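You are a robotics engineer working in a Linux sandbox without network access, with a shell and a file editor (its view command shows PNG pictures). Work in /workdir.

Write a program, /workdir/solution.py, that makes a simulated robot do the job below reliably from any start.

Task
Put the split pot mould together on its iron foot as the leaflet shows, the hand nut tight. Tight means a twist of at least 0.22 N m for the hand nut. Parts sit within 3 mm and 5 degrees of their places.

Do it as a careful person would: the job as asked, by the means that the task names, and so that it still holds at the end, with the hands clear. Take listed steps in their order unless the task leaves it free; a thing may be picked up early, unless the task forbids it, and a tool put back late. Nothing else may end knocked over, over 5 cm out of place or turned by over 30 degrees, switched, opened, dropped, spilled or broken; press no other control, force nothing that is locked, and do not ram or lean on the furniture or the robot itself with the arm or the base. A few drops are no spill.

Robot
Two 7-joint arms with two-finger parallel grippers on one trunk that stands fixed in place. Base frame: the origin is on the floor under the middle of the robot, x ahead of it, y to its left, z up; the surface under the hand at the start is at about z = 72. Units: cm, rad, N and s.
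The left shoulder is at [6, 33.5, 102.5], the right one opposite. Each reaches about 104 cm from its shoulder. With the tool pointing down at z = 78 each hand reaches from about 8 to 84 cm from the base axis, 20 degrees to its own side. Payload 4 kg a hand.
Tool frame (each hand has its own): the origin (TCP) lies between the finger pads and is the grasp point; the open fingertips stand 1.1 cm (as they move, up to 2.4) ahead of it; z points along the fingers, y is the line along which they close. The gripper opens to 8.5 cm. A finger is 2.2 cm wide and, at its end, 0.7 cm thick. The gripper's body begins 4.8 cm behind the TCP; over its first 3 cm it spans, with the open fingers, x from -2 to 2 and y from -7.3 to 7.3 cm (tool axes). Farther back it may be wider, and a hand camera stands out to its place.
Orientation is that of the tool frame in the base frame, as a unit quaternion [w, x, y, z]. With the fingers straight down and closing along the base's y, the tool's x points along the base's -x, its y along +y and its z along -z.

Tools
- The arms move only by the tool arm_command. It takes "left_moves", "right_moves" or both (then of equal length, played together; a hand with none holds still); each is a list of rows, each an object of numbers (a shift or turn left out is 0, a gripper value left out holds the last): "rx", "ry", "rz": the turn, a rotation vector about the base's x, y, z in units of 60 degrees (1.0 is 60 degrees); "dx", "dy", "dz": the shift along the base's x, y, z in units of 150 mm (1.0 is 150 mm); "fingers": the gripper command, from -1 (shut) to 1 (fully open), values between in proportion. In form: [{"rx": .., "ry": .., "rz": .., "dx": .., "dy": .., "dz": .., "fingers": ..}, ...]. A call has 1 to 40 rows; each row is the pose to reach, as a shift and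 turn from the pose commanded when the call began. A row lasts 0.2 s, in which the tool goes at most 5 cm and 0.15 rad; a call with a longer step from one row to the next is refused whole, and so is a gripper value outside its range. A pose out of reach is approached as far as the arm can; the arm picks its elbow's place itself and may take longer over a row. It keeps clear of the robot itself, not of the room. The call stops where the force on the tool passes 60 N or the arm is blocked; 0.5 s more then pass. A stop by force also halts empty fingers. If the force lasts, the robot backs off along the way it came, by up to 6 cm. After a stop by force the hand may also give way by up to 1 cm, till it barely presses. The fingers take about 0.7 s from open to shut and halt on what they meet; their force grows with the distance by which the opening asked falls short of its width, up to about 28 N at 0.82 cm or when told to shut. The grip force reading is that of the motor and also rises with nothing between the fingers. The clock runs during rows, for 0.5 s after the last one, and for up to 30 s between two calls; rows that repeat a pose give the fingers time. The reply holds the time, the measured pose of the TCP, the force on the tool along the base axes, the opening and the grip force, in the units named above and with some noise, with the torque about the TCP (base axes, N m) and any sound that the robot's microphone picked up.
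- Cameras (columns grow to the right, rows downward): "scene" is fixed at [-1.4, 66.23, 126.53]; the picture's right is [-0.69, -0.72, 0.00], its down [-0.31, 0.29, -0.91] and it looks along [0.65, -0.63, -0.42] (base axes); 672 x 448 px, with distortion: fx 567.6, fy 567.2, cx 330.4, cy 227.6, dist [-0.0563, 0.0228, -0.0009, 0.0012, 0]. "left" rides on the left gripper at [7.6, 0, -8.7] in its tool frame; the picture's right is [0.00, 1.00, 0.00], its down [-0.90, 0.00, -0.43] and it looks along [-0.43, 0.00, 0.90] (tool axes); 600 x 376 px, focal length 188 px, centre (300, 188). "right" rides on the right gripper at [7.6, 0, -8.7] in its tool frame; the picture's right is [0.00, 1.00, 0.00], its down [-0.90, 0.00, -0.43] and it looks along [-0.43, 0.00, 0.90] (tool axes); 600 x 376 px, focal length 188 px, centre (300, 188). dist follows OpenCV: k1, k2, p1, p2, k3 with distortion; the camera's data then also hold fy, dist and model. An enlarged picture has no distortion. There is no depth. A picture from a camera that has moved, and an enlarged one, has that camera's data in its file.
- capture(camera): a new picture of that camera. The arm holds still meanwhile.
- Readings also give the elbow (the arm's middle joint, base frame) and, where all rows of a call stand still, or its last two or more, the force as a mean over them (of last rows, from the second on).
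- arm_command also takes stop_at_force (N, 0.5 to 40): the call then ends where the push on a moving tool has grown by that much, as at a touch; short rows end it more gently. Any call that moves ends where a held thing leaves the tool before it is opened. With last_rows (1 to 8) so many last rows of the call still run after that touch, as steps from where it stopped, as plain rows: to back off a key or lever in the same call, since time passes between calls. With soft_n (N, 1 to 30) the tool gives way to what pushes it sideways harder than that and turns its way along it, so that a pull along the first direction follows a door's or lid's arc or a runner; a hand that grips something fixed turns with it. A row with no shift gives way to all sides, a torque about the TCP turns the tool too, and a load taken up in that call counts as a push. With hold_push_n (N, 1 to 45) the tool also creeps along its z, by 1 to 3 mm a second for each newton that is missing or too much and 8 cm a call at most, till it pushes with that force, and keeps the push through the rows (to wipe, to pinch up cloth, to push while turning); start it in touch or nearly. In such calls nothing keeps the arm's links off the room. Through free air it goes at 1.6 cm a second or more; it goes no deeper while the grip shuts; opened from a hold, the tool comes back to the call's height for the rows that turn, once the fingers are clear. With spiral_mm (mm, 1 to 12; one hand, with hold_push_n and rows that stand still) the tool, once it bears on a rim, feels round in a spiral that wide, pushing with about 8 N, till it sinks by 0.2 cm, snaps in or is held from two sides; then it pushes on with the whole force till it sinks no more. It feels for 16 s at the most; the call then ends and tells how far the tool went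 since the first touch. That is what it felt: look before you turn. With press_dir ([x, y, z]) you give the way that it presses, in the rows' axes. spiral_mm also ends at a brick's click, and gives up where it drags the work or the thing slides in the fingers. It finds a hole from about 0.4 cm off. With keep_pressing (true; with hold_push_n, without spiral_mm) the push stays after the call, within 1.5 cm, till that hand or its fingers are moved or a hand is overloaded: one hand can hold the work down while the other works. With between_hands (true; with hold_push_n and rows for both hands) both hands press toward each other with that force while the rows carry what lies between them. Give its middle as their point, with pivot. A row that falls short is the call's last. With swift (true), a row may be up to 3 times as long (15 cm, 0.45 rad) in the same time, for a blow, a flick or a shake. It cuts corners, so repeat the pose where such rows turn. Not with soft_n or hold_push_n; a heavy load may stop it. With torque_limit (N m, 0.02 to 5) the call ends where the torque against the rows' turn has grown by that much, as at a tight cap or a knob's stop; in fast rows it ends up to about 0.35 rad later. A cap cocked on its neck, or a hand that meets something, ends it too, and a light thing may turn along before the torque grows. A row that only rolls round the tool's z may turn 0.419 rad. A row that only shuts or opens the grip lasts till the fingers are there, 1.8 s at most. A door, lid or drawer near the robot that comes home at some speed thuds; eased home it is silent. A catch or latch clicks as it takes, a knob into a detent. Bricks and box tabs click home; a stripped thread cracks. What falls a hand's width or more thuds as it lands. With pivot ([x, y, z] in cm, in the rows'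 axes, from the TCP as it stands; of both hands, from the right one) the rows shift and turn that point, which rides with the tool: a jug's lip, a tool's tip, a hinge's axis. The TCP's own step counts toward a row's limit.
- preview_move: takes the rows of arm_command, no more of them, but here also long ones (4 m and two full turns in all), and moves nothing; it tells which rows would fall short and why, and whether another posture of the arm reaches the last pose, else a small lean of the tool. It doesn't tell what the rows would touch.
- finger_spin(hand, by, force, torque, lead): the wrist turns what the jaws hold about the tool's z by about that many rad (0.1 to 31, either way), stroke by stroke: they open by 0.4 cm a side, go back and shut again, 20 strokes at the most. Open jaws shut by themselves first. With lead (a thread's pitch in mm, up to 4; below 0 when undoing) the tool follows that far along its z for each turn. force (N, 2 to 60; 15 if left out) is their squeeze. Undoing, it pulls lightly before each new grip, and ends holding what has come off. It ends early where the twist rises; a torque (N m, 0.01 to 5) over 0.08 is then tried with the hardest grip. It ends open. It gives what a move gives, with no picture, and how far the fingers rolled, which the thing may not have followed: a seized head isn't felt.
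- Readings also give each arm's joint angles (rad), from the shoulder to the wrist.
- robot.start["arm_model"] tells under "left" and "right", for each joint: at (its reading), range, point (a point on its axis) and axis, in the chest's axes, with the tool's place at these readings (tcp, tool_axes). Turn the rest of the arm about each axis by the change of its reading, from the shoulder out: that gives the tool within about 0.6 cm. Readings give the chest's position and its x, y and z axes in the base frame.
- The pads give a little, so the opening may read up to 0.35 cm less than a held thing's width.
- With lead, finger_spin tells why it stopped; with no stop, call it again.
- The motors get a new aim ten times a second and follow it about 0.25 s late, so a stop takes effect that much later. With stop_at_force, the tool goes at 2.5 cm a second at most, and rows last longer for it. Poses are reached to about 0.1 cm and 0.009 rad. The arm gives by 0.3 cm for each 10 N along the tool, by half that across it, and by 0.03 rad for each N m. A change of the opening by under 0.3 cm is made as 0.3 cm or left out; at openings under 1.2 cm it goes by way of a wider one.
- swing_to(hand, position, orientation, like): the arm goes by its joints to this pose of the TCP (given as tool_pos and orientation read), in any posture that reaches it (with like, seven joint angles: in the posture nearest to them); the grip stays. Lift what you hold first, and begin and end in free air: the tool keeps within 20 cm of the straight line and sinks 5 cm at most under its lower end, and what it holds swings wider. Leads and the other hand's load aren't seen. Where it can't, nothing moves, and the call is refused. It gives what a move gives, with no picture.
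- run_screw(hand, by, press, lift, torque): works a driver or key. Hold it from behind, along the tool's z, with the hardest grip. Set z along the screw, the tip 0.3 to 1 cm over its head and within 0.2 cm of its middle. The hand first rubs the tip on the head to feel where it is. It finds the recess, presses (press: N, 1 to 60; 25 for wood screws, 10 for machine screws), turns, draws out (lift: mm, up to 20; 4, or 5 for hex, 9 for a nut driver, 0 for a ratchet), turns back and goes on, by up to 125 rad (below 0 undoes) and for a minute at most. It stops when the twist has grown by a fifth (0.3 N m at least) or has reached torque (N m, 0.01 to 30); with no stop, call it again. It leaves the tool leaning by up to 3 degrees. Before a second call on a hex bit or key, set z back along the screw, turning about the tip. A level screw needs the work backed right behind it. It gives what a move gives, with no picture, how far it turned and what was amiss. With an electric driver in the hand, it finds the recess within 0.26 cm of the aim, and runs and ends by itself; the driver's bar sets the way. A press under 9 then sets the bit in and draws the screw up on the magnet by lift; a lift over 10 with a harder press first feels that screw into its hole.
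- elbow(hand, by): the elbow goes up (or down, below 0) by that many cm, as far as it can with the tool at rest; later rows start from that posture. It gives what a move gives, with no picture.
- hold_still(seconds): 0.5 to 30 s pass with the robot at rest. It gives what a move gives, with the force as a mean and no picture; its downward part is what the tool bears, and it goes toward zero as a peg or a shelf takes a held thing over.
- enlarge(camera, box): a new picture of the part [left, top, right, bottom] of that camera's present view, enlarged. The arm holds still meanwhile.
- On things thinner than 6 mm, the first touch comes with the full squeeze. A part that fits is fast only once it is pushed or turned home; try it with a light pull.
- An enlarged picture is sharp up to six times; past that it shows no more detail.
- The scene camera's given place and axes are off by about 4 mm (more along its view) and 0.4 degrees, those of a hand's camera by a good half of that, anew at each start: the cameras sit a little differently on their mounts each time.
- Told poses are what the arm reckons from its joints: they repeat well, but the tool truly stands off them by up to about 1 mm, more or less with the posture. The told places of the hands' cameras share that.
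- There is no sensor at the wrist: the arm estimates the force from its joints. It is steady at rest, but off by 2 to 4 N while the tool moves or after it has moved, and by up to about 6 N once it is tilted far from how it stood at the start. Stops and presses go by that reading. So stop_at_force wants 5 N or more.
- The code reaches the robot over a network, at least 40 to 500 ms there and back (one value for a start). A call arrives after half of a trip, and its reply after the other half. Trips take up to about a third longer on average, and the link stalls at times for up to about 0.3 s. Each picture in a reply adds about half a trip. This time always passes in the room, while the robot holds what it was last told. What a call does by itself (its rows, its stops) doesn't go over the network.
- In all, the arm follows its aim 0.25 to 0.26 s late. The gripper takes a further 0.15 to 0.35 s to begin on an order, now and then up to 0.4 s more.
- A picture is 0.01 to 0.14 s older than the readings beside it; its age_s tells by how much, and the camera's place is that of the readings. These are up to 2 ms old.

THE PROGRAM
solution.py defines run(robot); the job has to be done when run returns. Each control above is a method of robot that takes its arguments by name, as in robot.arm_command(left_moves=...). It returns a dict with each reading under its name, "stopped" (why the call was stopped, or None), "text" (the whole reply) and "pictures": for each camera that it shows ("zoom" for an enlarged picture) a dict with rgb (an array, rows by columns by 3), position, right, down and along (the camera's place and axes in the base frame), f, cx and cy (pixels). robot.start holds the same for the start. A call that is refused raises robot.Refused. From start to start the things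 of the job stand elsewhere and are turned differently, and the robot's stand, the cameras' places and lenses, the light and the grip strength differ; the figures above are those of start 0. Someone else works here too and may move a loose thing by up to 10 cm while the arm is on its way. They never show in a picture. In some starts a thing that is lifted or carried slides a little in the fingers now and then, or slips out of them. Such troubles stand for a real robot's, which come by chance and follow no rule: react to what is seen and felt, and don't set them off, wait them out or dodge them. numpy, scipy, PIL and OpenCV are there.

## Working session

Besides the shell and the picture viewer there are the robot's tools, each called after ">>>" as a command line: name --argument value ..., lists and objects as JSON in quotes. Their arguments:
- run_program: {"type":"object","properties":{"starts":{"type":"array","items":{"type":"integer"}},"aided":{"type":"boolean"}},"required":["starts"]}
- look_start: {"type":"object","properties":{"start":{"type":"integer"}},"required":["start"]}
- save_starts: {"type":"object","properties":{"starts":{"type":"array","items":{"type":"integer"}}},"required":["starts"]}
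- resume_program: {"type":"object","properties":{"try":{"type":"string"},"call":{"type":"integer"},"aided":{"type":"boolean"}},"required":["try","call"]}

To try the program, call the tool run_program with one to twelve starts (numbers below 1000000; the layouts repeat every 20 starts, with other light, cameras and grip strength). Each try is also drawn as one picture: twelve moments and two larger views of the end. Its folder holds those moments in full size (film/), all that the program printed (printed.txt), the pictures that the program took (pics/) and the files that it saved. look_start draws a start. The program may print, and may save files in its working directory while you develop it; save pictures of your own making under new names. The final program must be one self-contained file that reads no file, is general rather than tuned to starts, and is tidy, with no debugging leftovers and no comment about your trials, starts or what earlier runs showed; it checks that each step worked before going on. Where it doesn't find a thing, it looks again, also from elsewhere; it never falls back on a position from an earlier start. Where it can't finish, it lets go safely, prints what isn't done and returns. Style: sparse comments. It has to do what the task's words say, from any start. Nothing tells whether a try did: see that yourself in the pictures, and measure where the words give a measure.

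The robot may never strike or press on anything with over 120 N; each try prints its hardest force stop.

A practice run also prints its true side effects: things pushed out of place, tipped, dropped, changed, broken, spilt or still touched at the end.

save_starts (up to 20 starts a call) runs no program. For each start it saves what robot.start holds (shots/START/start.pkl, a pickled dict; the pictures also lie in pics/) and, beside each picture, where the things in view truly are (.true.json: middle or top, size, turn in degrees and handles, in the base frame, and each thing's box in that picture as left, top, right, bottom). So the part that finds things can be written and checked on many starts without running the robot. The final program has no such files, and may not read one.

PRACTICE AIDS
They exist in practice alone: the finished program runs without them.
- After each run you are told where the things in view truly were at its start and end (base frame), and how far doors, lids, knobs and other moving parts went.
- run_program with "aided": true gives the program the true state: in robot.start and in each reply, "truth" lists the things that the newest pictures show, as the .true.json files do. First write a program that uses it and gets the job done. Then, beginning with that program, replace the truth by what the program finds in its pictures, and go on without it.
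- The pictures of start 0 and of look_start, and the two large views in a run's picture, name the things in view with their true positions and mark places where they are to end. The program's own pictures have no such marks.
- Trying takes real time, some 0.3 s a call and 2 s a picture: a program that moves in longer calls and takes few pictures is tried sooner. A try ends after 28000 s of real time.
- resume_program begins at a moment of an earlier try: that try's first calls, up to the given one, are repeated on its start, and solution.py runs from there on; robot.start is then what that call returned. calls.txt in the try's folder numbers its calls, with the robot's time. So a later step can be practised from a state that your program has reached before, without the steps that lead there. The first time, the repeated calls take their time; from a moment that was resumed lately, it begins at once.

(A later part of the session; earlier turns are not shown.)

```bash
cd /workdir/dev; cat p2_vision.py p3_find.py
```

```text
# ---------------------------------------------------------------- vision

def told_camera(picture):
    return Pose(picture["position"], turn(turn_vector(np.c_[picture["right"], picture["down"], picture["along"]])))


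class View:
    """A picture with its camera. mount is the camera's shared correction: shift and turn in its own axes."""

    def __init__(self, picture, mount, gripper=None):
        self.rgb = picture["rgb"]
        self.height, self.width = self.rgb.shape[:2]
        self.f = picture["f"]
        self.centre = np.array([picture["cx"], picture["cy"]]) - 0.5
        self.told = told_camera(picture)
        self.mount, self.gripper = mount, gripper
        self.own = np.zeros(6)
        self.tone = np.log(self.rgb.astype(np.float32) + 16)
        self._fields = {}
        self.likeness = None

    @property
    def camera(self):
        fix = self.mount + self.own
        return self.told @ Pose(fix[:3], turn(fix[3:]))

    def project(self, points):
        local = self.camera.inverse()(points)
        return self.centre + self.f * local[..., :2] / np.maximum(local[..., 2:], 0.1)

    def scale(self, point):
        return self.f / max(self.camera.inverse()(point)[2], 0.1)

    def inside(self, uv, margin=2):
        return ((uv > margin) & (uv < np.array([self.width, self.height]) - 1 - margin)).all(-1)

    def unblocked(self, points, bodies=()):
        eye = self.camera.p
        free = self.inside(self.project(points))
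        for body in bodies:
            free[free] &= ~body.hides(points[free], eye)
        if self.gripper is not None:
            free[free] &= ~self.gripper.hides(points[free], eye + unit(points[free].mean(0) - eye) * 2 if free.any() else eye)
        return free

    def visible_edges(self, body, others=(), stride=1):
        """Indices of the body's edge samples that this view shows."""
        P, _, A, B, sharp = body.shape.edges()
        sight = unit(body.pose.inverse()(self.camera.p) - P)
        a, b = (A * sight).sum(1), (B * sight).sum(1)
        index = np.flatnonzero(np.where(sharp, np.maximum(a, b) > 0.02, a * b < 0))[::stride]
        lifted = body.pose(P[index] + 0.03 * unit(A[index] + B[index]))
        return index[self.unblocked(lifted, [body, *others])]

    def normals(self, points, tangents):
        along = self.project(points + 0.01 * tangents) - self.project(points)
        return unit(along)[:, ::-1] * [1, -1], np.linalg.norm(along, axis=1) / 0.01

    def edge_field(self, blur):
        """Edge direction as a doubled angle, its size saturating with the contrast."""
        blur = max(0.7, round(blur * 2) / 2)
        if blur not in self._fields:
            tone = cv2.GaussianBlur(self.tone, (0, 0), 0.5 + blur * 0.4)
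            gx, gy = cv2.Sobel(tone, cv2.CV_32F, 1, 0) / 8, cv2.Sobel(tone, cv2.CV_32F, 0, 1) / 8
            weights = np.array([[0.6, 0.6, 0.6], [2, -2, 0], [0.8, 0.8, -1.6]], np.float32).T
            gx, gy = gx @ weights, gy @ weights
            field = np.dstack([(gx * gx - gy * gy).sum(2), 2 * (gx * gy).sum(2)])
            energy = (gx * gx + gy * gy).sum(2, keepdims=True)
            field /= energy + 6 * np.median(energy) + 1e-6
            self._fields[blur] = cv2.GaussianBlur(field, (0, 0), blur * 0.7)
        return self._fields[blur]

    def match(self, uv, normals, reach):
        """Offset along each normal to the likeliest edge, and that edge's strength."""
        step = max(0.5, reach / 12)
        count = int(np.ceil(reach / step)) + 1
        offsets = np.arange(-count, count + 1) * step
        image = cv2.GaussianBlur(self.tone, (0, 0), max(0.6, step))
        profile = 0
        for shift in (-1.5, 0, 1.5):
            at = (uv + shift * max(step, 1) * normals[:, ::-1] * [1, -1])[:, None] + offsets[:, None] * normals[:, None]
            profile = profile + cv2.remap(image, at.astype(np.float32), None, cv2.INTER_LINEAR, borderMode=cv2.BORDER_REPLICATE)
        slope = np.gradient(profile / 3, axis=1) / step * max(step, 1)
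        grey = slope.mean(2, keepdims=True)
        size = np.sqrt(grey[..., 0] ** 2 + 3 * ((slope - grey) ** 2).sum(2))
        before, here, after = size[:, :-2], size[:, 1:-1], size[:, 2:]
        worth = (here > before) * (here >= after) * np.sqrt(here) * np.exp(-(offsets[1:-1] / reach) ** 2)
        rows, best = np.arange(len(uv)), worth.argmax(1)
        before, here, after = before[rows, best], here[rows, best], after[rows, best]
        fine = np.clip(0.5 * (after - before) / np.maximum(2 * here - before - after, 1e-6), -0.5, 0.5)
        return offsets[1:-1][best] + fine * step, (worth[rows, best] > 0) * here ** 2 / (here ** 2 + 0.025 ** 2)


def search(body, views, axis, angles, reach, step, others=()):
    """The best of the poses turned about the axis and shifted across it, with its score."""
    P, T = body.shape.edges()[:2]
    across = unit(np.cross(axis, Y if abs(axis[1]) < 0.7 else X))
    ticks = np.arange(-round(reach / step), round(reach / step) + 1) * step
    shifts = (ticks[:, None, None] * across + ticks[None, :, None] * np.cross(axis, across)).reshape(-1, 3)
    best, best_score = body, -1.0
    for angle in angles:
        trial = body.at(body.pose.turned(axis * angle, body.middle))
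        total, count = np.zeros(len(shifts)), 0
        for view in views:
            index = view.visible_edges(trial, others, stride=3)
            if len(index) < 10:
                continue
            points = trial.pose(P[index])
            normals, stretch = view.normals(points, T[index] @ trial.pose.R.T)
            weight = np.minimum(stretch / view.scale(body.middle), 1)
            doubled = np.c_[normals[:, 0] ** 2 - normals[:, 1] ** 2, 2 * normals[:, 0] * normals[:, 1]]
            uv = view.project(points[None] + shifts[:, None]).astype(np.float32)
            field = cv2.remap(view.edge_field(0.6 * step * view.scale(body.middle)), uv, None, cv2.INTER_LINEAR)
            total += field.reshape(len(shifts), -1) @ (doubled * weight[:, None]).ravel()
            count += weight.sum()
        score = total / (count + 10)
        if score.max() > best_score:
            best, best_score = trial.at(trial.pose + shifts[score.argmax()]), score.max()
    return best, best_score


RESTING = np.array([3, 3, 1e-3, 1e-4, 1e-4, 1])
STANDING = np.array([3, 3, 0.3, 0.02, 0.02, 1])
LOOSE = np.array([3, 3, 3, 1, 1, 1])
MOUNT_SPREAD = np.array([0.2, 0.2, 0.2, 0.004, 0.004, 0.004])
POSTURE_SPREAD = np.array([0.025, 0.025, 0.025, 0.0006, 0.0006, 0.0006])


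def fit(body, views, spread=RESTING, others=(), reaches=(0.3, 0.2, 0.12, 0.08, 0.06), calibrate=False):
    """Draws the body's edges onto those of the pictures. Returns it with the share of its edges found.

    With calibrate, the mount of the views' camera is estimated too.
    """
    P, T = body.shape.edges()[:2]
    spreads = [spread] + ([MOUNT_SPREAD] + [POSTURE_SPREAD] * len(views) if calibrate else [])
    prior = 1 / np.concatenate(spreads) ** 2
    moved = np.zeros(6)
    support = 0.0
    for reach in reaches:
        matches = []
        for number, view in enumerate(views):
            index = view.visible_edges(body, others)
            if len(index) < 10:
                continue
            points = body.pose(P[index])
            uv = view.project(points)
            normals, stretch = view.normals(points, T[index] @ body.pose.R.T)
            scale = view.scale(body.middle)
            offset, strength = view.match(uv, normals, max(reach * scale, 1.5))
            matches.append((number, view, P[index], uv + offset[:, None] * normals, normals,
                            strength, np.minimum(stretch / scale, 1), scale))
        if not matches:
            return body, 0.0
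        for _ in range(3):
            state = np.concatenate([moved] + ([views[0].mount] + [view.own for view in views] if calibrate else []))
            H, g = np.diag(prior), prior * state
            found = expected = 0.0
            for number, view, local, seen, normals, strength, share, scale in matches:
                points, camera = body.pose(local), view.camera
                q = camera.inverse()(points)
                miss = ((view.project(points) - seen) * normals).sum(1)
                pull = view.f / q[:, 2:] * np.c_[normals, -(normals * q[:, :2]).sum(1) / q[:, 2]]
                world = pull @ camera.R.T
                J = np.zeros((len(miss), len(prior)))
                J[:, :6] = np.c_[world, np.cross(points - body.middle, world)]
                if calibrate:
                    J[:, 6:12] = J[:, 12 + 6 * number:18 + 6 * number] = -np.c_[pull, np.cross(q, pull)]
                weight = strength * share / (1 + (miss / max(0.35 * reach * scale, 0.6)) ** 2) ** 2
                H += J.T @ (J * weight[:, None]) / 4
                g += J.T @ (miss * weight) / 4
                found += (share * (strength > 0.3) * (np.abs(miss) < max(0.05 * scale, 1.0))).sum()
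                expected += share.sum()
            change = -np.linalg.solve(H, g)
            moved += change[:6]
            body = body.at(body.pose.turned(change[3:6], body.middle) + change[:3])
            if calibrate:
                views[0].mount += change[6:12]
                for number, view in enumerate(views):
                    view.own += change[12 + 6 * number:18 + 6 * number]
            support = found / (expected + 5)
    return body, support


# Brightness, red over green and yellow over blue, against the bench's own: mean and spread.
COLOURS = {
    "bench": ((-0.06, 0.0, 0.01), (0.2, 0.03, 0.05)),
    "foot": ((-0.45, -0.35, -0.11), (0.25, 0.08, 0.05)),
    "core": ((-0.75, 0.24, 0.31), (0.45, 0.06, 0.1)),
    "narrow": ((-0.95, 0.13, 0.1), (0.35, 0.045, 0.06)),
    "wide": ((-0.15, 0.11, 0.31), (0.32, 0.05, 0.085)),
    "plate": ((0.0, -0.07, -0.11), (0.28, 0.03, 0.04)),
    "nut": ((-0.9, -0.07, -0.12), (0.25, 0.035, 0.05)),
}
# Height, inner and outer radius of a ring that lies inside the part however it rests, and a radius outside it.
PROBES = {"foot": (1.2, 5.0, 5.9, 6.6), "core": (2.5, 0, 1.8, 4.2), "narrow": (2.0, 0, 1.3, 4.0),
          "wide": (2.0, 0, 1.5, 5.0), "plate": (0.5, 0, 2.8, 4.0), "nut": (1.2, 0, 1.3, 2.4)}
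CELL = 0.4
BENCH_X, BENCH_Y = np.arange(22, 88, CELL), np.arange(-52, 56, CELL)


def sample(image, uv):
    return cv2.remap(image, uv.astype(np.float32), None, cv2.INTER_LINEAR)


def bench_grid(z, stride=1):
    return np.dstack(np.broadcast_arrays(BENCH_X[::stride, None], BENCH_Y[None, ::stride], z))


def likeness(view, table):
    """For each kind of part, a map of how much each pixel looks like it."""
    if view.likeness is None:
        grid = bench_grid(table, 3).reshape(-1, 3)
        grid = grid[(grid[:, 0] > 38) & (grid[:, 0] < 68)]
        tone = cv2.GaussianBlur(view.tone, (0, 0), 0.8)
        seen = view.project(grid[view.unblocked(grid)])
        bench = np.median(sample(tone, seen[None])[0] if len(seen) > 20 else tone.reshape(-1, 3), axis=0)
        colour = (tone - bench) @ np.array([[1 / 3, 1 / 3, 1 / 3], [1, -1, 0], [0.5, 0.5, -1]], np.float32).T
        odds = {kind: np.exp(-0.5 * (((colour - np.float32(mean)) / np.float32(spread)) ** 2).sum(2))
                for kind, (mean, spread) in COLOURS.items()}
        total = sum(odds.values()) + 0.01
        view.likeness = {kind: value / total for kind, value in odds.items()}
    return view.likeness


def ring_mean(image, inner, outer):
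    ticks = np.arange(-round(outer / CELL), round(outer / CELL) + 1) * CELL
    radius = np.hypot(ticks[:, None], ticks[None])
    ring = ((radius >= inner) & (radius <= outer)).astype(np.float32)
    return cv2.filter2D(image, -1, ring / ring.sum())


def colour_peaks(kind, views, table, known=()):
    """Places on the bench where the views agree on the part's colour, best first."""
    height, inner, outer, beyond = PROBES[kind]
    grid, coarse = bench_grid(table + height), bench_grid(table + height, 3)
    total, seen = np.zeros((2, *grid.shape[:2]), np.float32)
    for view in views:
        free = view.unblocked(coarse.reshape(-1, 3), known).reshape(coarse.shape[:2])
        free = np.kron(free, np.ones((3, 3)))[:len(BENCH_X), :len(BENCH_Y)]
        total += free * sample(likeness(view, table)[kind], view.project(grid))
        seen += free
    agreed = (total / (seen + 0.3)) ** 2
    score = ring_mean(agreed, inner, outer) - ring_mean(agreed, beyond, beyond + 1.2)
    peaks = []
    while len(peaks) < 14 and score.max() > 0.05:
        point = grid.reshape(-1, 3)[score.argmax()]
        peaks.append(np.array([point[0], point[1], table]))
        score[np.linalg.norm(grid - point, axis=2) < outer + 1.8] = 0
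    return peaks


def colour_share(body, views, table, others=()):
    corners = body.shape.corners[::max(1, len(body.shape.corners) // 40)]
    points = body.pose(body.shape.middle + 0.7 * (corners - body.shape.middle))
    points = points[body.distance(points) < 0.3]
    values = [sample(likeness(view, table)[body.kind], view.project(points)[None])[0][view.unblocked(points, others)]
              for view in views]
    values = np.concatenate(values)
    return float(values.mean()) if len(values) else 0.0


def resting(model, place):
    """The body as it is turned, set down on the bench with its middle over the place."""
    shape, R = model.shape, model.pose.R
    return model.at(Pose(place - flat(R @ shape.middle) - Z * (shape.corners @ R[2]).min(), R))


def turns(body, step):
    return np.arange(0, 2 * np.pi / (body.shape.symmetry if body.lean < 0.1 else 1) - 0.01, step)


def match_at(model, place, views, others, reach):
    """The best fit of a part that rests in this way near the place: the body and its score."""
    body, _ = search(resting(model, place), views, Z, turns(model, 0.17), reach, 0.3, others)
    body, _ = fit(body, views, RESTING, others, reaches=(0.5, 0.3))
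    return search(body, views, Z, [0], 0.4, 0.2, others)


def find(model, views, table, known, count=1):
    """Up to count standing parts like the model that are clear of the known bodies."""
    kind, found = model.kind, []
    for place in colour_peaks(kind, views, table, known):
        if any(body.distance(place[None] + Z * PROBES[kind][0])[0] < 0.3 for body in known + [b for _, b in found]):
            continue
        body, score = match_at(model, place, views, known, 3.6 if kind == "wide" else 1.8)
        score *= np.sqrt(colour_share(body, views, table, known))
        if score > 0.25:
            found.append((score, body))
        if sum(score > 0.5 for score, _ in found) >= count:
            break
    chosen = []
    for _, body in sorted(found, key=lambda entry: -entry[0]):
        if all(length(flat(body.middle - other.middle)) > 2.8 for other in chosen + known):
            chosen.append(body)
    return chosen[:count]


def find_leaflet(views, table):
    tiles = [Body("leaflet", Pose([x, y, table])) for x in (56, 68, 80) for y in range(-24, 40, 12)]
    body, score = max((search(tile, views, Z, np.arange(-0.36, 0.37, 0.06), 7, 0.7) for tile in tiles), key=lambda entry: entry[1])
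    body, score = search(fit(body, views, RESTING, reaches=(1, 0.6))[0], views, Z, [0], 0.7, 0.7)
    return body if score > 0.15 else None
```

```bash
cd /workdir/dev; cat p4_hand.py
```

```text
# ---------------------------------------------------------------- arms

class Trouble(Exception):
    """A step went wrong in a way that a new look and a new try may mend."""


class Hand:
    """One arm with its gripper and camera."""

    def __init__(self, robot, name, readings):
        self.robot, self.name, self.readings = robot, name, readings
        self.side = 1 if name == "left" else -1
        model, picture = robot.start["arm_model"][name], robot.start["pictures"][name]
        shoulder, elbow, wrist = np.array(model["point"])[1::2]
        self.shoulder = shoulder + robot.start["chest position"]
        self.upper, self.fore = length(elbow - shoulder), length(wrist - elbow)
        self.wrist_back = length(model["tcp"] - wrist)
        tool = Pose(self.pose.p, turn(turn_vector(np.array(model["tool_axes"]).T)))
        self.lens = tool.inverse() @ told_camera(picture)
        self.mount = np.zeros(6)
        self.lens_f, self.frame = picture["f"], np.array(picture["rgb"].shape[1::-1], float)
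        self.aim = self.pose
        self.calibrated = False
        self.load = None
        self._shapes = {}

    def reading(self, key):
        return self.readings[f"{self.name}_{key}"]

    @property
    def pose(self):
        w, x, y, z = self.reading("orientation")
        return Pose(self.reading("tool_pos"), Rotation.from_quat([x, y, z, w]).as_matrix())

    @property
    def width(self):
        return self.reading("width")

    @property
    def held(self):
        return self.load.at(self.pose @ self.load.pose)

    def gripper(self, pose, width):
        key = round(float(np.clip(width, 0, 8.5)), 1)
        if key not in self._shapes:
            self._shapes[key] = gripper_shape(key)
        return Body("gripper", pose, self._shapes[key])

    def slack(self, pose):
        """About how many cm this pose lies from a stretched arm or from an upright upper arm."""
        wrist = pose.p - self.wrist_back * pose.R[:, 2] - self.shoulder
        over_shoulder = length(wrist - self.upper * Z) - self.fore
        return min(self.upper + self.fore - length(wrist), over_shoulder, length(wrist) - 25)

    def wind(self, pose):
        """About where the last joint stands at this pose; it can't pass half a turn."""
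        outward = heading(pose.p - self.shoulder)
        return wrap(2.9 - self.side * (heading(pose.R[:, 1]) - np.pi / 2 - outward))

    def path(self, stops, start=None, step=3.5):
        """Poses a row apart through the stops, rolling the way that keeps the last joint off its end."""
        here = start or self.aim
        joint = self.wind(here)
        if start is None:
            actual = self.reading("joint angles")[6]
            joint = actual + wrap(joint - actual)
        poses = []
        for stop in stops:
            roll = wrap(heading(stop.R[:, 1]) - heading(here.R[:, 1]))
            swing = self.side * (heading(stop.p - self.shoulder) - heading(here.p - self.shoulder))
            ends = joint - self.side * roll + swing
            if abs(ends) > np.pi + (0.5 if abs(roll) < 0.5 else 0):
                roll += self.side * np.sign(ends) * 2 * np.pi
            joint += swing - self.side * roll
            rest = turn_vector(here.R.T @ turn(-Z * roll) @ stop.R)
            count = int(max(length(stop.p - here.p) / step, (abs(roll) + length(rest)) / 0.14)) + 1
            poses += [Pose(here.p + t * (stop.p - here.p), turn(Z * roll * t) @ here.R @ turn(rest * t))
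                      for t in np.arange(1, count + 1) / count]
            here = stop
        return poses

    def call(self, control, expected=None, **arguments):
        """Makes a call and keeps track of the commanded pose, from which the next rows count."""
        reply = getattr(self.robot, control)(**arguments)
        self.readings.update(reply)
        aim, pose = expected or self.aim, self.pose
        self.aim = Pose(aim.p if length(aim.p - pose.p) < 0.2 and not reply["stopped"] else pose.p,
                        aim.R if length(turn_vector(aim.R @ pose.R.T)) < 0.02 else pose.R)
        return reply

    def command(self, rows, expected=None, **options):
        return self.call("arm_command", expected, **{f"{self.name}_moves": rows}, **options)

    def row(self, pose):
        change = [*(pose.p - self.aim.p) / 15, *turn_vector(pose.R @ self.aim.R.T) / (np.pi / 3)]
        return dict(zip(("dx", "dy", "dz", "rx", "ry", "rz"), map(float, change)))

    def move(self, *stops, step=3.5, settle=1, **options):
        """Moves through the stops. Returns why the arm was stopped, or None."""
        poses = self.path(stops, step=step)
        while poses:
            rows = []
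            for pose in poses[:40 - settle]:
                if length(turn_vector(pose.R @ self.aim.R.T)) > 2.9:
                    break
                rows.append(self.row(pose))
            last, poses = poses[len(rows) - 1], poses[len(rows):]
            stopped = self.command(rows + rows[-1:] * (0 if poses else settle), last, **options)["stopped"]
            if stopped:
                return stopped
            if poses:
                poses = self.path(poses[:1]) + poses[1:]
        return None

    @property
    def twisted(self):
        """Whether the elbow has left its usual place over and ahead of the shoulder."""
        joints = self.reading("joint angles")
        return joints[1] < 0 or abs(joints[0]) > 1.9 or abs(joints[2]) > 1.9

    def untwist(self, goal):
        x, y, z, w = Rotation.from_matrix(goal.R).as_quat()
        self.call("swing_to", hand=self.name, position=goal.p.tolist(), orientation=[float(v) for v in (w, x, y, z)],
                  like=[0, 0.4, -0.3, 1.4, 0.1, 1.4, float(self.wind(goal))])

    def open(self, width):
        self.command([{"fingers": float(np.clip(width / 4.25 - 1, -1, 1))}])

    def picture(self, box):
        picture = self.robot.enlarge(camera=self.name, box=[float(v) for v in box])["pictures"]["zoom"]
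        camera = told_camera(picture)
        # The camera is tied to the told TCP, so that pictures and moves share one frame.
        tool = Pose(self.pose.p, camera.R @ self.lens.R.T)
        return View(dict(picture, position=tool(self.lens.p)), self.mount, self.gripper(tool, self.width))

    def look(self, points, margin=1.0):
        """A picture enlarged to show the points with a margin of so many cm."""
        local = (self.pose @ self.lens).inverse()(points)
        depth = np.maximum(local[:, 2:], 3)
        uv, pad = self.frame / 2 + self.lens_f * local[:, :2] / depth, margin * self.lens_f / depth
        low, high = (uv - pad).min(0), (uv + pad).max(0)
        half = self.frame / 2 * np.clip(((high - low) / self.frame).max(), 1 / 6, 1)
        centre = np.clip((low + high) / 2, half, self.frame - half)
        return self.picture([*(centre - half), *(centre + half)])
```

```bash
cd /workdir/dev; cat p5_job.py
```

```text
# ---------------------------------------------------------------- the job

ORDER = ("core", "narrow", "narrow", "wide", "wide", "plate", "nut")
NAMES = {"foot": "iron foot", "core": "core", "narrow": "narrow cheek", "wide": "wide cheek",
         "plate": "clamp plate", "nut": "hand nut"}
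CORE_TOP = DISC_TOP + HEIGHT
SEAT_HEIGHT = {"core": DISC_TOP, "narrow": DISC_TOP, "wide": DISC_TOP, "plate": CORE_TOP, "nut": CORE_TOP + BOSS_TOP}
SURVEYS = ({"left": [(46, 28), (58, 12)], "right": [(46, -20), (58, -6)]},
           {"left": [(44, 40), (40, 8), (62, 30)], "right": [(44, -30), (40, -4), (62, -26)]})
# Roll, height, offset and tilt of the hand.
CALIBRATION_VIEWS = ((1.0, 30, 7.6, 0), (1.0, 18, 0, 0), (2.0, 18, 7.6, 0), (3.1, 18, 4, 0.35), (3.1, 18, 1, -0.3), (4.2, 18, 5, 0))
IN_HAND = np.array([0.5, 0.5, 0.5, 0.1, 0.1, 0.1])
TWIST = 0.4


def upright(place, yaw):
    return Pose(place, turn(Z * yaw))


def yaw_of(body):
    return heading(body.pose.R[:, 0])


class Grip:
    """A way to hold a part: the tool's pose in the part's frame, and the part's width there."""

    def __init__(self, tips, yaw, width, tilt=0.0):
        R = turn(Z * yaw) @ DOWN @ turn(Y * tilt)
        self.pose = Pose(np.array(tips) + Z * 1.1 * abs(np.sin(tilt)) - R[:, 2] * fingertip(width), R)
        self.width, self.tilt = width, tilt
        self.opening = width + 1.4


def grips(kind):
    quarter = np.pi / 2
    ways = {"core": [((0, 0, HEIGHT - 2.6), k * quarter, 4.8) for k in range(4)],
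            "narrow": [((-0.1, 0, HEIGHT - 2.6), yaw, 3.6) for yaw in (0, np.pi)],
            "wide": [((-0.03, y, HEIGHT - 1.6), yaw, 3.09) for y in (-1.9, 1.9) for yaw in (-quarter, quarter)],
            "plate": [((0, 0, FLANGE_TOP + 0.2), k * np.pi / 6, 3.4) for k in range(12)],
            "nut": [((0, 0, 0.35), (k + 0.5) * np.pi / 6, 3.28) for k in range(12)]}[kind]
    return [Grip(*way, tilt) for way in ways for tilt in ((0,) if kind == "nut" else (0, -0.25, 0.25))]


class Job:
    def __init__(self, robot):
        self.robot = robot
        readings = dict(robot.start)
        self.hands = [Hand(robot, name, readings) for name in ("left", "right")]
        self.table = 72.0
        self.leaflet = self.foot = None
        self.loose, self.fitted = [], []

    # ---- what stands where

    def mould(self):
        """The bare foot and the parts on it, each as a body of its own."""
        return [Body("foot", self.foot.pose)] + [part.at(self.foot.pose @ part.pose) for part in self.fitted]

    def obstacles(self, *but):
        bodies = [self.leaflet, self.foot, *self.loose]
        return [body for body in bodies if body is not None and not any(body is other for other in but)]

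    def note_fitted(self, part):
        self.fitted.append(part.at(self.foot.pose.inverse() @ part.pose))
        lofts = SHAPES["foot"].lofts + [(body.pose(low), body.pose(high)) for body in self.fitted for low, high in body.shape.lofts]
        self.foot = Body("foot", self.foot.pose, Shape(lofts))

    def missing(self):
        kinds = list(ORDER[len(self.fitted):])
        for hand in self.hands:
            if hand.load:
                kinds.remove(hand.load.kind)
        return kinds

    def survey(self):
        """Finds the foot and the loose parts, from further places if the first don't show them."""
        views = []
        for places in SURVEYS:
            for hand in self.hands:
                self.take_turn(hand)
                for x, y in places[hand.name]:
                    self.travel(hand, Pose([x, y, self.table + 32], DOWN))
                    views.append(hand.picture(hand.frame[[0, 1, 0, 1]] * [0.18, 0, 0.82, 0.64]))
            if self.leaflet is None:
                scene = self.robot.enlarge(camera="scene", box=[0, 0, *self.robot.start["pictures"]["scene"]["rgb"].shape[1::-1]])
                self.leaflet = find_leaflet(views + [View(scene["pictures"]["zoom"], np.zeros(6))], self.table)
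            known = [self.leaflet] if self.leaflet else []
            feet = find(self.foot.at(Pose()) if self.foot else Body("foot", Pose()), views, self.table, known)
            if not feet:
                continue
            self.foot, self.loose = feet[0], []
            wanted = self.missing()
            for kind in dict.fromkeys(wanted):
                self.loose += find(Body(kind, Pose()), views, self.table, self.obstacles(), wanted.count(kind))
            if len(self.loose) == len(wanted):
                return
        if not feet:
            raise Trouble("the iron foot can't be seen")

    def measure(self, hand, body, others, spread=STANDING, reach=1.5, angles=(0,)):
        """The body as a close picture shows it, or None where it isn't near its expected place."""
        view = hand.look(body.pose(body.shape.corners), reach / 2 + 0.3)
        others = others + ([hand.held] if hand.load else [])
        trial, _ = search(body, [view], Z, angles, reach, 0.2, others)
        trial, support = fit(trial, [view], spread, others)
        return trial if support > 0.55 else None

    def calibrate(self, hand):
        """Learns how the hand's camera sits, and the bench's height, from looks at the foot all round."""
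        centre = self.foot.pose.p
        outward = heading(centre - hand.shoulder)
        views = []
        for roll, height, aside, tilt in CALIBRATION_VIEWS:
            R = turn(Z * (outward + hand.side * roll)) @ DOWN
            goal = Pose(centre - aside * R[:, 0] + Z * height, R @ turn(Y * tilt))
            while hand.slack(goal) < 2 or self.clearance(hand, goal, hand.width, self.obstacles()) < 2:
                goal += 2 * unit(flat(hand.shoulder - centre))
            self.travel(hand, goal)
            views.append(hand.look(self.foot.pose(self.foot.shape.corners)))
        others = self.obstacles(self.foot)
        foot, _ = search(self.foot, views, Z, turns(self.foot, 0.12) if not self.fitted else [0], 1.2, 0.3, others)
        before = hand.mount.copy()
        foot, _ = fit(foot, views, np.array([3, 3, 0.15, 0.002, 0.002, 1]), others, (0.8, 0.6, 0.4, 0.3, 0.2, 0.12, 0.08, 0.06), True)
        if min(fit(foot, [view], RESTING / 100, others, (0.08,))[1] for view in views) < 0.5:
            hand.mount[:] = before
            raise Trouble("the iron foot isn't where it was seen")
        hand.calibrated = True
        self.loose = [part.at(part.pose + Z * (foot.pose.p[2] - self.table)) for part in self.loose]
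        self.foot, self.table = foot.at(upright(foot.pose.p, yaw_of(foot))), foot.pose.p[2]

    # ---- moving about

    def clearance(self, hand, pose, width, bodies):
        gripper = hand.gripper(pose, width)
        points = pose(gripper.shape.edges()[0])
        gap = 10.0
        for body in bodies:
            near = points[np.linalg.norm(points - body.middle, axis=1) < body.shape.radius + 3]
            if len(near):
                gap = min(gap, body.distance(near).min(), gripper.distance(body.pose(body.shape.edges()[0][::8])).min())
        return gap

    def raised(self, hand, pose, load=None):
        """The pose, lifted where needed so that fingers and load pass over the stud."""
        load = load or hand.load
        lowest = pose.p[2] - 3.0
        if load:
            lowest = min(lowest, (pose @ load.pose)(load.shape.corners)[:, 2].min())
        return pose + Z * max(0.0, self.table + STUD_TOP + 1.2 - lowest)

    def travel(self, hand, goal):
        """Up, across and down to a pose in free air, round the leaflet."""
        start, end = self.raised(hand, hand.aim), self.raised(hand, goal)
        leaflet = [self.leaflet] if self.leaflet else []
        back = -self.leaflet.pose.R[:, 0] if self.leaflet else -X
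        for detour in (0, 4, 8, 12, 16):
            across = hand.path([start + detour * back, end + detour * back, end], start)
            if all(hand.slack(pose) > 0 and self.clearance(hand, pose, hand.width, leaflet) > 1.5 for pose in across[1:-2]):
                break
        else:
            detour = 0
        stopped = hand.move(start, start + detour * back, end + detour * back, end, goal, settle=2)
        if stopped:
            raise Trouble(f"the {hand.name} arm was stopped on its way: {stopped}")
        if length(hand.pose.p - goal.p) > 0.6 or length(turn_vector(goal.R @ hand.pose.R.T)) > 0.06:
            raise Trouble(f"the {hand.name} arm doesn't reach {goal.p.round(1)}")

    def park(self, hand):
        goal = Pose([44, 46 * hand.side, self.table + 32], turn(Z * 1.3 * hand.side) @ DOWN)
        if length(hand.pose.p - goal.p) > 2:
            self.travel(hand, goal)
        if hand.twisted:
            hand.untwist(goal)

    def take_turn(self, hand):
        self.park(self.hands[self.hands[0] is hand])
        if hand.twisted:
            self.park(hand)

    # ---- planning

    def strain(self, hand, pose):
        slack, wind = hand.slack(pose), abs(hand.wind(pose))
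        if slack < 0.6 or wind > 2.8:
            return np.inf
        return 0.3 * max(0, 5 - slack) ** 2 + 8 * max(0, wind - 2.0) ** 2

    def crowding(self, hand, pose, width, bodies):
        gap = self.clearance(hand, pose, width, bodies)
        return np.inf if gap < 0.25 else 3 * max(0, 1.5 - gap) ** 2

    def seats(self, kind):
        """The poses in which the next part may end."""
        foot, *parts = self.mould()
        place = foot.pose.p + Z * SEAT_HEIGHT[kind]
        if kind == "core":
            return [upright(place, yaw_of(foot) + k * np.pi / 2) for k in range(4)]
        if kind in ("plate", "nut"):
            return [upright(place, k * np.pi / 6) for k in range(12)]
        core, *cheeks = parts
        seats = [upright(place, yaw_of(core) + k * np.pi / 2) @ Pose(X * CHEEK_OUT) for k in range(4)]
        seats = [seat for seat in seats if all(length(seat.p - cheek.pose.p) > 2 for cheek in cheeks)]
        return [seat for seat in seats if len(cheeks) != 1 or length(seat.p - cheeks[0].pose.p) > 6]

    def viewpoint(self, hand, seat, load):
        """Where the hand, turned as it will be at the seat, looks straight down on the mould."""
        pose = self.raised(hand, seat @ load.pose.inverse(), load)
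        lens = pose(hand.lens.p)
        ahead = unit(flat(lens - pose.p))
        reaches = ((pose @ load.pose)(load.shape.corners) - lens) @ ahead
        return pose + (flat(self.foot.pose.p - lens) - ahead * max(0, reaches.max() + 3.5))

    def put_cost(self, hand, seat, load, width):
        put = seat @ load.pose.inverse()
        poses = put, self.raised(hand, put, load), self.viewpoint(hand, seat, load)
        cost = max(self.strain(hand, pose) for pose in poses)
        if np.isfinite(cost):
            cost += self.crowding(hand, put, width + 1, self.obstacles(self.foot))
            cost += self.crowding(hand, poses[2], width, self.obstacles(self.foot))
        return cost

    def take_cost(self, hand, part, grip):
        take = part.pose @ grip.pose
        cost = max(self.strain(hand, pose) for pose in (take, self.raised(hand, take, part.at(grip.pose.inverse()))))
        if np.isfinite(cost):
            cost += self.crowding(hand, take, grip.opening, self.obstacles(part))
        return cost + 8 * abs(grip.tilt) + 0.02 * abs(take.p[1] - hand.shoulder[1]) + (not hand.calibrated)

    def plan(self, parts, hands):
        """The easiest hand, part, grip and seat."""
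        options = [(self.take_cost(hand, part, grip), hand, part, grip)
                   for hand in hands for part in parts for grip in grips(part.kind)]
        best, least = None, np.inf
        for cost, hand, part, grip in sorted(options, key=lambda option: option[0]):
            if cost >= least:
                break
            for seat in self.seats(part.kind):
                total = cost + self.put_cost(hand, seat, part.at(grip.pose.inverse()), grip.width)
                total += 0.1 * abs(hand.wind(seat @ grip.pose) - hand.wind(part.pose @ grip.pose))
                if total < least:
                    best, least = (hand, part, grip, seat), total
        return best

    # ---- picking up

    def pick(self, kind):
        """Picks up a part of this kind. Returns the hand and the seat that it can take the part to."""
        for _ in range(5):
            parts = [part for part in self.loose if part.kind == kind]
            if not parts:
                raise Trouble(f"no {NAMES[kind]} can be seen")
            plan = self.plan(parts, self.hands)
            if plan is None:
                raise Trouble(f"neither hand can take the {NAMES[kind]} to the mould")
            hand, part, grip, seat = plan
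            self.take_turn(hand)
            if not hand.calibrated:
                self.calibrate(hand)
                continue
            self.travel(hand, self.raised(hand, part.pose @ grip.pose))
            seen = self.measure(hand, part, self.obstacles(part), angles=turns(part, 0.12))
            if seen is None:
                raise Trouble(f"the {NAMES[kind]} isn't where it was seen")
            spin = wrap(yaw_of(seen) - yaw_of(part), 2 * np.pi / part.shape.symmetry)
            seen = seen.at(seen.pose.turned(seen.pose.R[:, 2] * (spin - wrap(yaw_of(seen) - yaw_of(part)))))
            self.loose[self.loose.index(part)] = seen
            if abs(spin) < 0.3 and np.isfinite(self.take_cost(hand, seen, grip)):
                self.grasp(hand, seen, grip)
                return hand, seat
        raise Trouble(f"the {NAMES[kind]} can't be picked up")

    def grasp(self, hand, part, grip):
        stand = upright([*part.pose.p[:2], self.table], yaw_of(part))
        take = stand + flat(part.pose(grip.pose.p) - stand(grip.pose.p))
        take = take @ grip.pose
        hand.open(grip.opening)
        over = take + Z * (part.pose(part.shape.corners)[:, 2].max() + 3.2 - take.p[2])
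        stopped = hand.move(over) or hand.move(take, step=0.5, stop_at_force=8)
        if stopped:
            raise Trouble(f"the fingers met something beside the {NAMES[part.kind]}")
        hand.open(0)
        if abs(hand.width - grip.width + 0.15) > 0.45:
            hand.open(grip.opening)
            raise Trouble(f"the fingers didn't close on the {NAMES[part.kind]}")
        self.loose.remove(part)
        hand.load = part.at(hand.pose.inverse() @ part.pose)
        hand.move(hand.aim + Z, step=0.5, settle=0)

    def check_load(self, hand, others=()):
        """Sees how the part now sits in the fingers."""
        part = hand.held
        view = hand.look(part.pose(part.shape.corners), 0.6)
        part, _ = search(part, [view], hand.pose.R[:, 1], np.arange(-3, 4) * 0.05, 0.8, 0.16)
        part, support = fit(part, [view], IN_HAND, reaches=(0.2, 0.12, 0.08, 0.05, 0.04))
        if support < 0.5:
            raise Trouble(f"the {NAMES[part.kind]} doesn't sit in the fingers as it should")
        hand.load = part.at(hand.pose.inverse() @ part.pose)

    # ---- putting on

    def sight(self, hand, seat):
        """Looks at the mould from above. Returns the seat as it truly stands."""
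        kind = hand.load.kind
        self.travel(hand, self.viewpoint(hand, seat, hand.load))
        before = self.foot
        foot = self.measure(hand, before, self.obstacles(before), angles=np.arange(-2, 3) * 0.05)
        if foot is None:
            raise Trouble("the iron foot isn't where it was seen")
        self.foot = foot.at(upright([*foot.pose.p[:2], self.table], yaw_of(foot)))
        seat = self.foot.pose @ before.pose.inverse() @ seat
        if kind in ("narrow", "wide"):
            bare, core, *cheeks = self.mould()
            core = self.measure(hand, core, [bare, *cheeks], reach=0.2)
            if core is None:
                raise Trouble("the core can't be made out")
            yaw = yaw_of(core) + np.round(wrap(heading(seat.R[:, 0]) - yaw_of(core)) / (np.pi / 2)) * np.pi / 2
            return upright([*core.pose(Z * HEIGHT)[:2], seat.p[2]], yaw) @ Pose(X * CHEEK_OUT)
        return seat + flat(foot.pose(Z * (POST_TOP if kind == "core" else STUD_TOP)) - seat.p)

    def carry(self, hand, *poses, **options):
        """Moves the held part through the poses."""
        return hand.move(*[pose @ hand.load.pose.inverse() for pose in poses], **options)

    def height_over(self, hand, seat):
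        return hand.held.pose.p[2] - seat.p[2]

    def insert(self, hand, seat):
        kind = hand.load.kind
        out = seat.R[:, 0] * (kind in ("narrow", "wide"))
        entry = {"core": POST_TOP - DISC_TOP, "plate": STUD_TOP - CORE_TOP, "nut": STUD_TOP - CORE_TOP - BOSS_TOP}.get(kind, HEIGHT)
        self.carry(hand, seat + Z * (self.table + STUD_TOP + 0.8 - seat.p[2]) + 0.25 * out)
        self.check_load(hand)
        # A cheek comes down just outside its place and moves in along the dovetail's taper.
        way = [seat + Z * (entry + 0.4) + 0.25 * out, seat + Z * (entry - 0.3) + 0.25 * out, seat + Z * (entry - 0.9)]
        end = self.table + CORE_TOP - (seat @ hand.load.pose.inverse())(Z * fingertip(hand.width))[2] if kind == "wide" else 0.0
        if kind == "nut":
            way, end = way[:1], entry - 0.2
        self.carry(hand, *way, seat + Z * (end - 0.5), step=0.3, settle=0, stop_at_force=7)
        if self.height_over(hand, seat) > end + 0.7:
            hand.command([{}, {}], spiral_mm=4, hold_push_n=10, press_dir=[0, 0, -1])
        left = self.height_over(hand, seat)
        if left > end + 0.7:
            raise Trouble(f"the {NAMES[kind]} sticks {left:.1f} cm above its seat")

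    def release(self, hand):
        hand.open(hand.width + 0.9)
        hand.load = None
        hand.move(self.raised(hand, hand.aim), step=1.5)

    def tighten(self, hand):
        hand.call("finger_spin", hand=hand.name, by=3, force=15, torque=0.15, lead=1.25)

    def add(self, kind):
        hand = next((hand for hand in self.hands if hand.load), None)
        if hand:
            self.take_turn(hand)
            seat = min(self.seats(kind), key=lambda seat: self.put_cost(hand, seat, hand.load, hand.width))
        else:
            hand, seat = self.pick(kind)
        self.travel(hand, self.raised(hand, hand.aim))
        self.check_load(hand)
        seat = self.sight(hand, seat)
        self.insert(hand, seat)
        if kind == "nut":
            self.tighten(hand)
        self.release(hand)
        part = self.measure(hand, Body(kind, seat), self.mould(), np.array([0.05, 0.05, 0.5, 0.01, 0.01, 0.1]), reach=0.2)
        self.note_fitted(Body(kind, seat))

    def assemble(self):
        troubles, stale = 0, True
        while len(self.fitted) < len(ORDER):
            try:
                if stale:
                    self.survey()
                stale = False
                self.add(ORDER[len(self.fitted)])
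            except Trouble:
                troubles, stale = troubles + 1, True
                if troubles > 2:
                    raise
                for hand in self.hands:
                    if hand.load:
                        hand.open(0)
                        if hand.width < 2:
                            hand.load = None
                    if not hand.load:
                        hand.move(self.raised(hand, hand.aim))
                        hand.open(8.5)


def run(robot):
    job = Job(robot)
    try:
        job.assemble()
    except (Trouble, robot.Refused) as trouble:
        print("Not done:", trouble)
```

```bash
cd /workdir/dev; cat devlog.py lab.py mont.py; ls ../runs | tail -12; ls ../runs/014_start13
```

```text
# ---------------------------------------------------------------- development log (not in the final file)
import pickle as _pk, time as _time, traceback as _tb, sys as _sys
np.set_printoptions(suppress=True, linewidth=220, precision=2)
_LOG = dict(views=[], calls=[], fits=[])
_T = {"truth": [], "t": 0.0}
_K = {'iron mould foot': 'foot', 'dovetailed core': 'core', 'wide mould cheek': 'wide', 'narrow mould cheek': 'narrow', 'clamp plate': 'plate', 'hand nut': 'nut'}
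def _say(*a):
    print(f"[{len(_LOG['calls'])} {_T['t']:.0f}s]", *a, file=_OUT, flush=True)
_OUT = open("dev.txt", "w")
def _show(b): return f"{b.kind} {b.pose.p.round(2)} yaw {np.degrees(heading(b.pose.R[:,0])):.1f} lean {np.degrees(b.lean):.1f}"
def _true(b):
    c = [t for t in _T["truth"] if _K.get(t["name"]) == b.kind]
    if not c: return ""
    t = min(c, key=lambda t: length(t["centre"] - b.middle))
    return f" | true {t['centre'][:2]} z{t['foot_top_z']} yaw {t['yaw']} tilt {t['tilt']}"
class _Spy:
    def __init__(s, robot): s._r = robot; s.start = robot.start; s.Refused = robot.Refused
    def __getattr__(s, name):
        f = getattr(s._r, name)
        def g(**kw):
            try: r = f(**kw)
            except s._r.Refused as e:
                _say("REFUSED", name, e); raise
            _T["t"] = r.get("time", _T["t"])
            if r.get("truth"): _T["truth"] = r["truth"]
            _LOG["calls"].append((name, kw, {k: v for k, v in r.items() if k not in ("pictures", "text")}))
            if name in ("enlarge", "capture"): return r
            h = kw.get("hand") or ("left" if "left_moves" in kw else "right")
            opts = {k: v for k, v in kw.items() if not k.endswith("_moves") and k != "hand"}
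            if h + "_tool_pos" not in r and name != "preview_move":
                _say(name, "NO READINGS", list(r)); return r
            if name == "preview_move":
                _say(name, h, r["text"][:300]); return r
            _say("  ", name if name != "arm_command" else f"cmd{len(kw[h + '_moves'])}", h[0], opts or "", np.array(r[h + "_tool_pos"]), "F", np.array(r[h + "_contact_force"]), "M", np.array(r[h + "_moment"]), "w", r[h + "_width"], "j7", r[h + "_joint angles"][6], "STOP " + str(r["stopped"])[:110] if r["stopped"] else "", *[f"{k}={v}" for k, v in r.items() if not k.startswith(("left", "right", "chest", "stopped")) and k not in ("pictures", "text", "truth", "time", "stopped")])
            if name != "arm_command" or "spiral_mm" in kw: _say("     TEXT", [l for l in r["text"].split("\n") if not l.startswith(("left_", "right_", "chest", "time", "truth"))][:4])
            return r
        return g
_pic0 = Hand.picture
def _pic(self, box):
    v = _pic0(self, box); v.number = len(_LOG["views"])
    _LOG["views"].append(dict(jpg=cv2.imencode(".png", v.rgb)[1], f=v.f, centre=v.centre, told=(v.told.p, v.told.R), mount=self.mount.copy(), hand=self.name, tool=(self.pose.p, self.pose.R), width=self.width, truth=_T["truth"], call=len(_LOG["calls"])))
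    return v
Hand.picture = _pic
_fit0 = fit
def fit(body, views, spread=RESTING, others=(), *a, **k):
    b, s = _fit0(body, views, spread, others, *a, **k)
    who = _sys._getframe(1).f_code.co_name
    if who not in ("match_at", "find_leaflet"):
        _say(f"fit/{who}/{_sys._getframe(2).f_code.co_name} v{[getattr(v, 'number', -1) for v in views]} {_show(b)} support {s:.2f}{_true(b)}")
        pack = lambda b: (b.kind, b.pose.p, b.pose.R, None if b.shape is SHAPES.get(b.kind) else b.shape.lofts)
        _LOG["fits"].append(dict(who=who, views=[getattr(v, 'number', -1) for v in views], start=pack(body), body=pack(b), others=[pack(o) for o in others], support=s, spread=spread))
    return b, s
def _trace(name, after=None):
    f = getattr(Job, name)
    def g(self, *a, **k):
        t = _time.process_time()
        _say(">", name, *[x if isinstance(x, str) else x.name for x in a if isinstance(x, (str, Hand))])
        try: r = f(self, *a, **k)
        except Trouble as e:
            _say("TROUBLE in", name, e); raise
        if after: _say("<", name, f"cpu {_time.process_time() - t:.1f}", after(self, r, *a))
        return r
    setattr(Job, name, g)
def _plan_text(j, r, *a):
    if r is None: return None
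    h, p, g, s = r[:4]
    return f"{h.name} {_show(p)} grip {g.pose.p} tilt {g.tilt} seat {s.p} {np.degrees(heading(s.R[:,0])):.0f} wind {h.wind(p.pose @ g.pose):.2f} {h.wind(s @ g.pose):.2f} slack {h.slack(p.pose @ g.pose):.1f} {h.slack(s @ g.pose):.1f}"
_trace("survey", lambda j, r, *a: "\n      ".join(_show(b) for b in j.obstacles()))
_trace("calibrate", lambda j, r, h: f"mount {h.mount[:3].round(3).tolist()} {(h.mount[3:] * 1000).round(1).tolist()} table {j.table:.2f}")
_trace("plan", _plan_text)
_trace("check_load", lambda j, r, h, *a: f"load {h.load.pose.p.round(3).tolist()} axis {h.load.pose.R[:, 2].round(3).tolist()} x {h.load.pose.R[:, 0].round(3).tolist()}")
_trace("sight", lambda j, r, *a: f"seat {r.p.round(3).tolist()} {np.degrees(heading(r.R[:,0])):.2f}")
_trace("insert", lambda j, r, h, s: f"left {j.height_over(h, s):.2f}")
for _n in ("add", "grasp", "release", "tighten"): _trace(_n)
_run0 = run
def run(robot):
    try:
        _run0(_Spy(robot))
    except Exception:
        _say(_tb.format_exc()); print(_tb.format_exc()[-600:])
    finally:
        _say("cpu", _time.process_time())
        _pk.dump(_LOG, open("log.pkl", "wb"))
import sys, pickle, glob, time, os
sys.path.insert(0, '/workdir/dev')
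from mont import mont
for f in sorted(glob.glob('/workdir/dev/p[0-9]_*.py')):
    exec(compile(open(f).read(), f, 'exec'))
KIND = {'iron mould foot': 'foot', 'dovetailed core': 'core', 'wide mould cheek': 'wide', 'narrow mould cheek': 'narrow', 'clamp plate': 'plate', 'hand nut': 'nut'}
def truth_bodies(T):
    return [Body(KIND[t['name']], Pose([t['centre'][0], t['centre'][1], t['foot_top_z'][0]], turn(Z * np.radians(t['yaw'])))) for t in T if t['name'] in KIND]
def mkview(e, mount=None):
    g = Body('gripper', Pose(*e['pose']), gripper_shape(e.get('width', 8.5))) if e.get('pose') is not None else None
    return View(e['pic'], np.zeros(6) if mount is None else mount, g)
def draw(view, bodies, others=(), k=1):
    im = cv2.resize(view.rgb[..., ::-1].copy(), None, fx=k, fy=k, interpolation=cv2.INTER_CUBIC)
    for b in bodies:
        idx = view.visible_edges(b, [o for o in list(bodies) + list(others) if o is not b])
        for u, v in (view.project(b.pose(b.shape.edges()[0][idx])) + .5) * k - .5:
            cv2.circle(im, (int(round(u * 16)), int(round(v * 16))), 12, (0, 0, 255), -1, cv2.LINE_AA, 4)
    return im
def show(b): return f"{b.kind} {b.pose.p.round(3)} yaw {np.degrees(heading(b.pose.R[:,0])):.2f} lean {np.degrees(b.lean):.2f}"
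import json
def shot_truth(s):
    T = {}
    for c in ('scene', 'left', 'right'):
        for t in json.load(open(f'/workdir/shots/{s}/pics/000_{c}.true.json'))['things']: T[(t['name'], tuple(t['centre']))] = t
    return list(T.values())
def shot_views(s):
    st = pickle.load(open(f'/workdir/shots/{s}/start.pkl', 'rb'))
    return [mkview(dict(pic=st['pictures'][h], pose=(st[h + '_tool_pos'], DOWN))) for h in ('left', 'right')], st
np.set_printoptions(suppress=True, linewidth=200)
def load_run(d):
    d = glob.glob(f'/workdir/runs/{d}*')[0] if not os.path.exists(d) else d
    L = pickle.load(open(d + '/log.pkl', 'rb')); L['dir'] = d
    return L
def log_view(L, i, mount=None):
    e = L['views'][i]; R = e['told'][1]
    pic = dict(rgb=cv2.imdecode(e['jpg'], 1), f=e['f'], cx=e['centre'][0] + .5, cy=e['centre'][1] + .5, position=e['told'][0], right=R[:, 0], down=R[:, 1], along=R[:, 2])
    v = View(pic, e['mount'].copy() if mount is None else mount, Body('gripper', Pose(*e['tool']), gripper_shape(min(e['width'], 8.5))))
    v.tool = Pose(*e['tool']); v.truth = e['truth']
    return v
def unpack(b): return Body(b[0], Pose(b[1], b[2]), None if b[3] is None else Shape(b[3]))
def draw_fits(L, numbers, out='/tmp/m.png', cols=2):
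    ims = []
    for n in numbers:
        fs = [f for f in L['fits'] if n in f['views']]
        v = log_view(L, n)
        im = draw(v, [unpack(fs[-1]['body'])], [unpack(o) for o in fs[-1]['others']]) if fs else v.rgb[..., ::-1].copy()
        cv2.putText(im, f"v{n} " + (f"{fs[-1]['support']:.2f}" if fs else ''), (4, 16), 0, 0.55, (255, 0, 255), 2); ims.append(im)
    mont(ims, cols, out)
import sys, cv2, numpy as np
def mont(ims, cols, out):
    h = max(i.shape[0] for i in ims); w = max(i.shape[1] for i in ims)
    ims = [cv2.copyMakeBorder(i, 0, h - i.shape[0], 0, w - i.shape[1], cv2.BORDER_CONSTANT) for i in ims]
    while len(ims) % cols: ims.append(np.zeros_like(ims[0]))
    cv2.imwrite(out, np.vstack([np.hstack(ims[i:i + cols]) for i in range(0, len(ims), cols)]))
if __name__ == '__main__':
    mont([cv2.imread(f) for f in sys.argv[3:]], int(sys.argv[2]), sys.argv[1])
010_start9
011_start9
012_start4
013_start4
014_start0
014_start1
014_start10
014_start13
014_start16
014_start19
014_start2
014_start20
calls.txt
dev.txt
film
film.png
log.pkl
pics
printed.txt
solution.py
```

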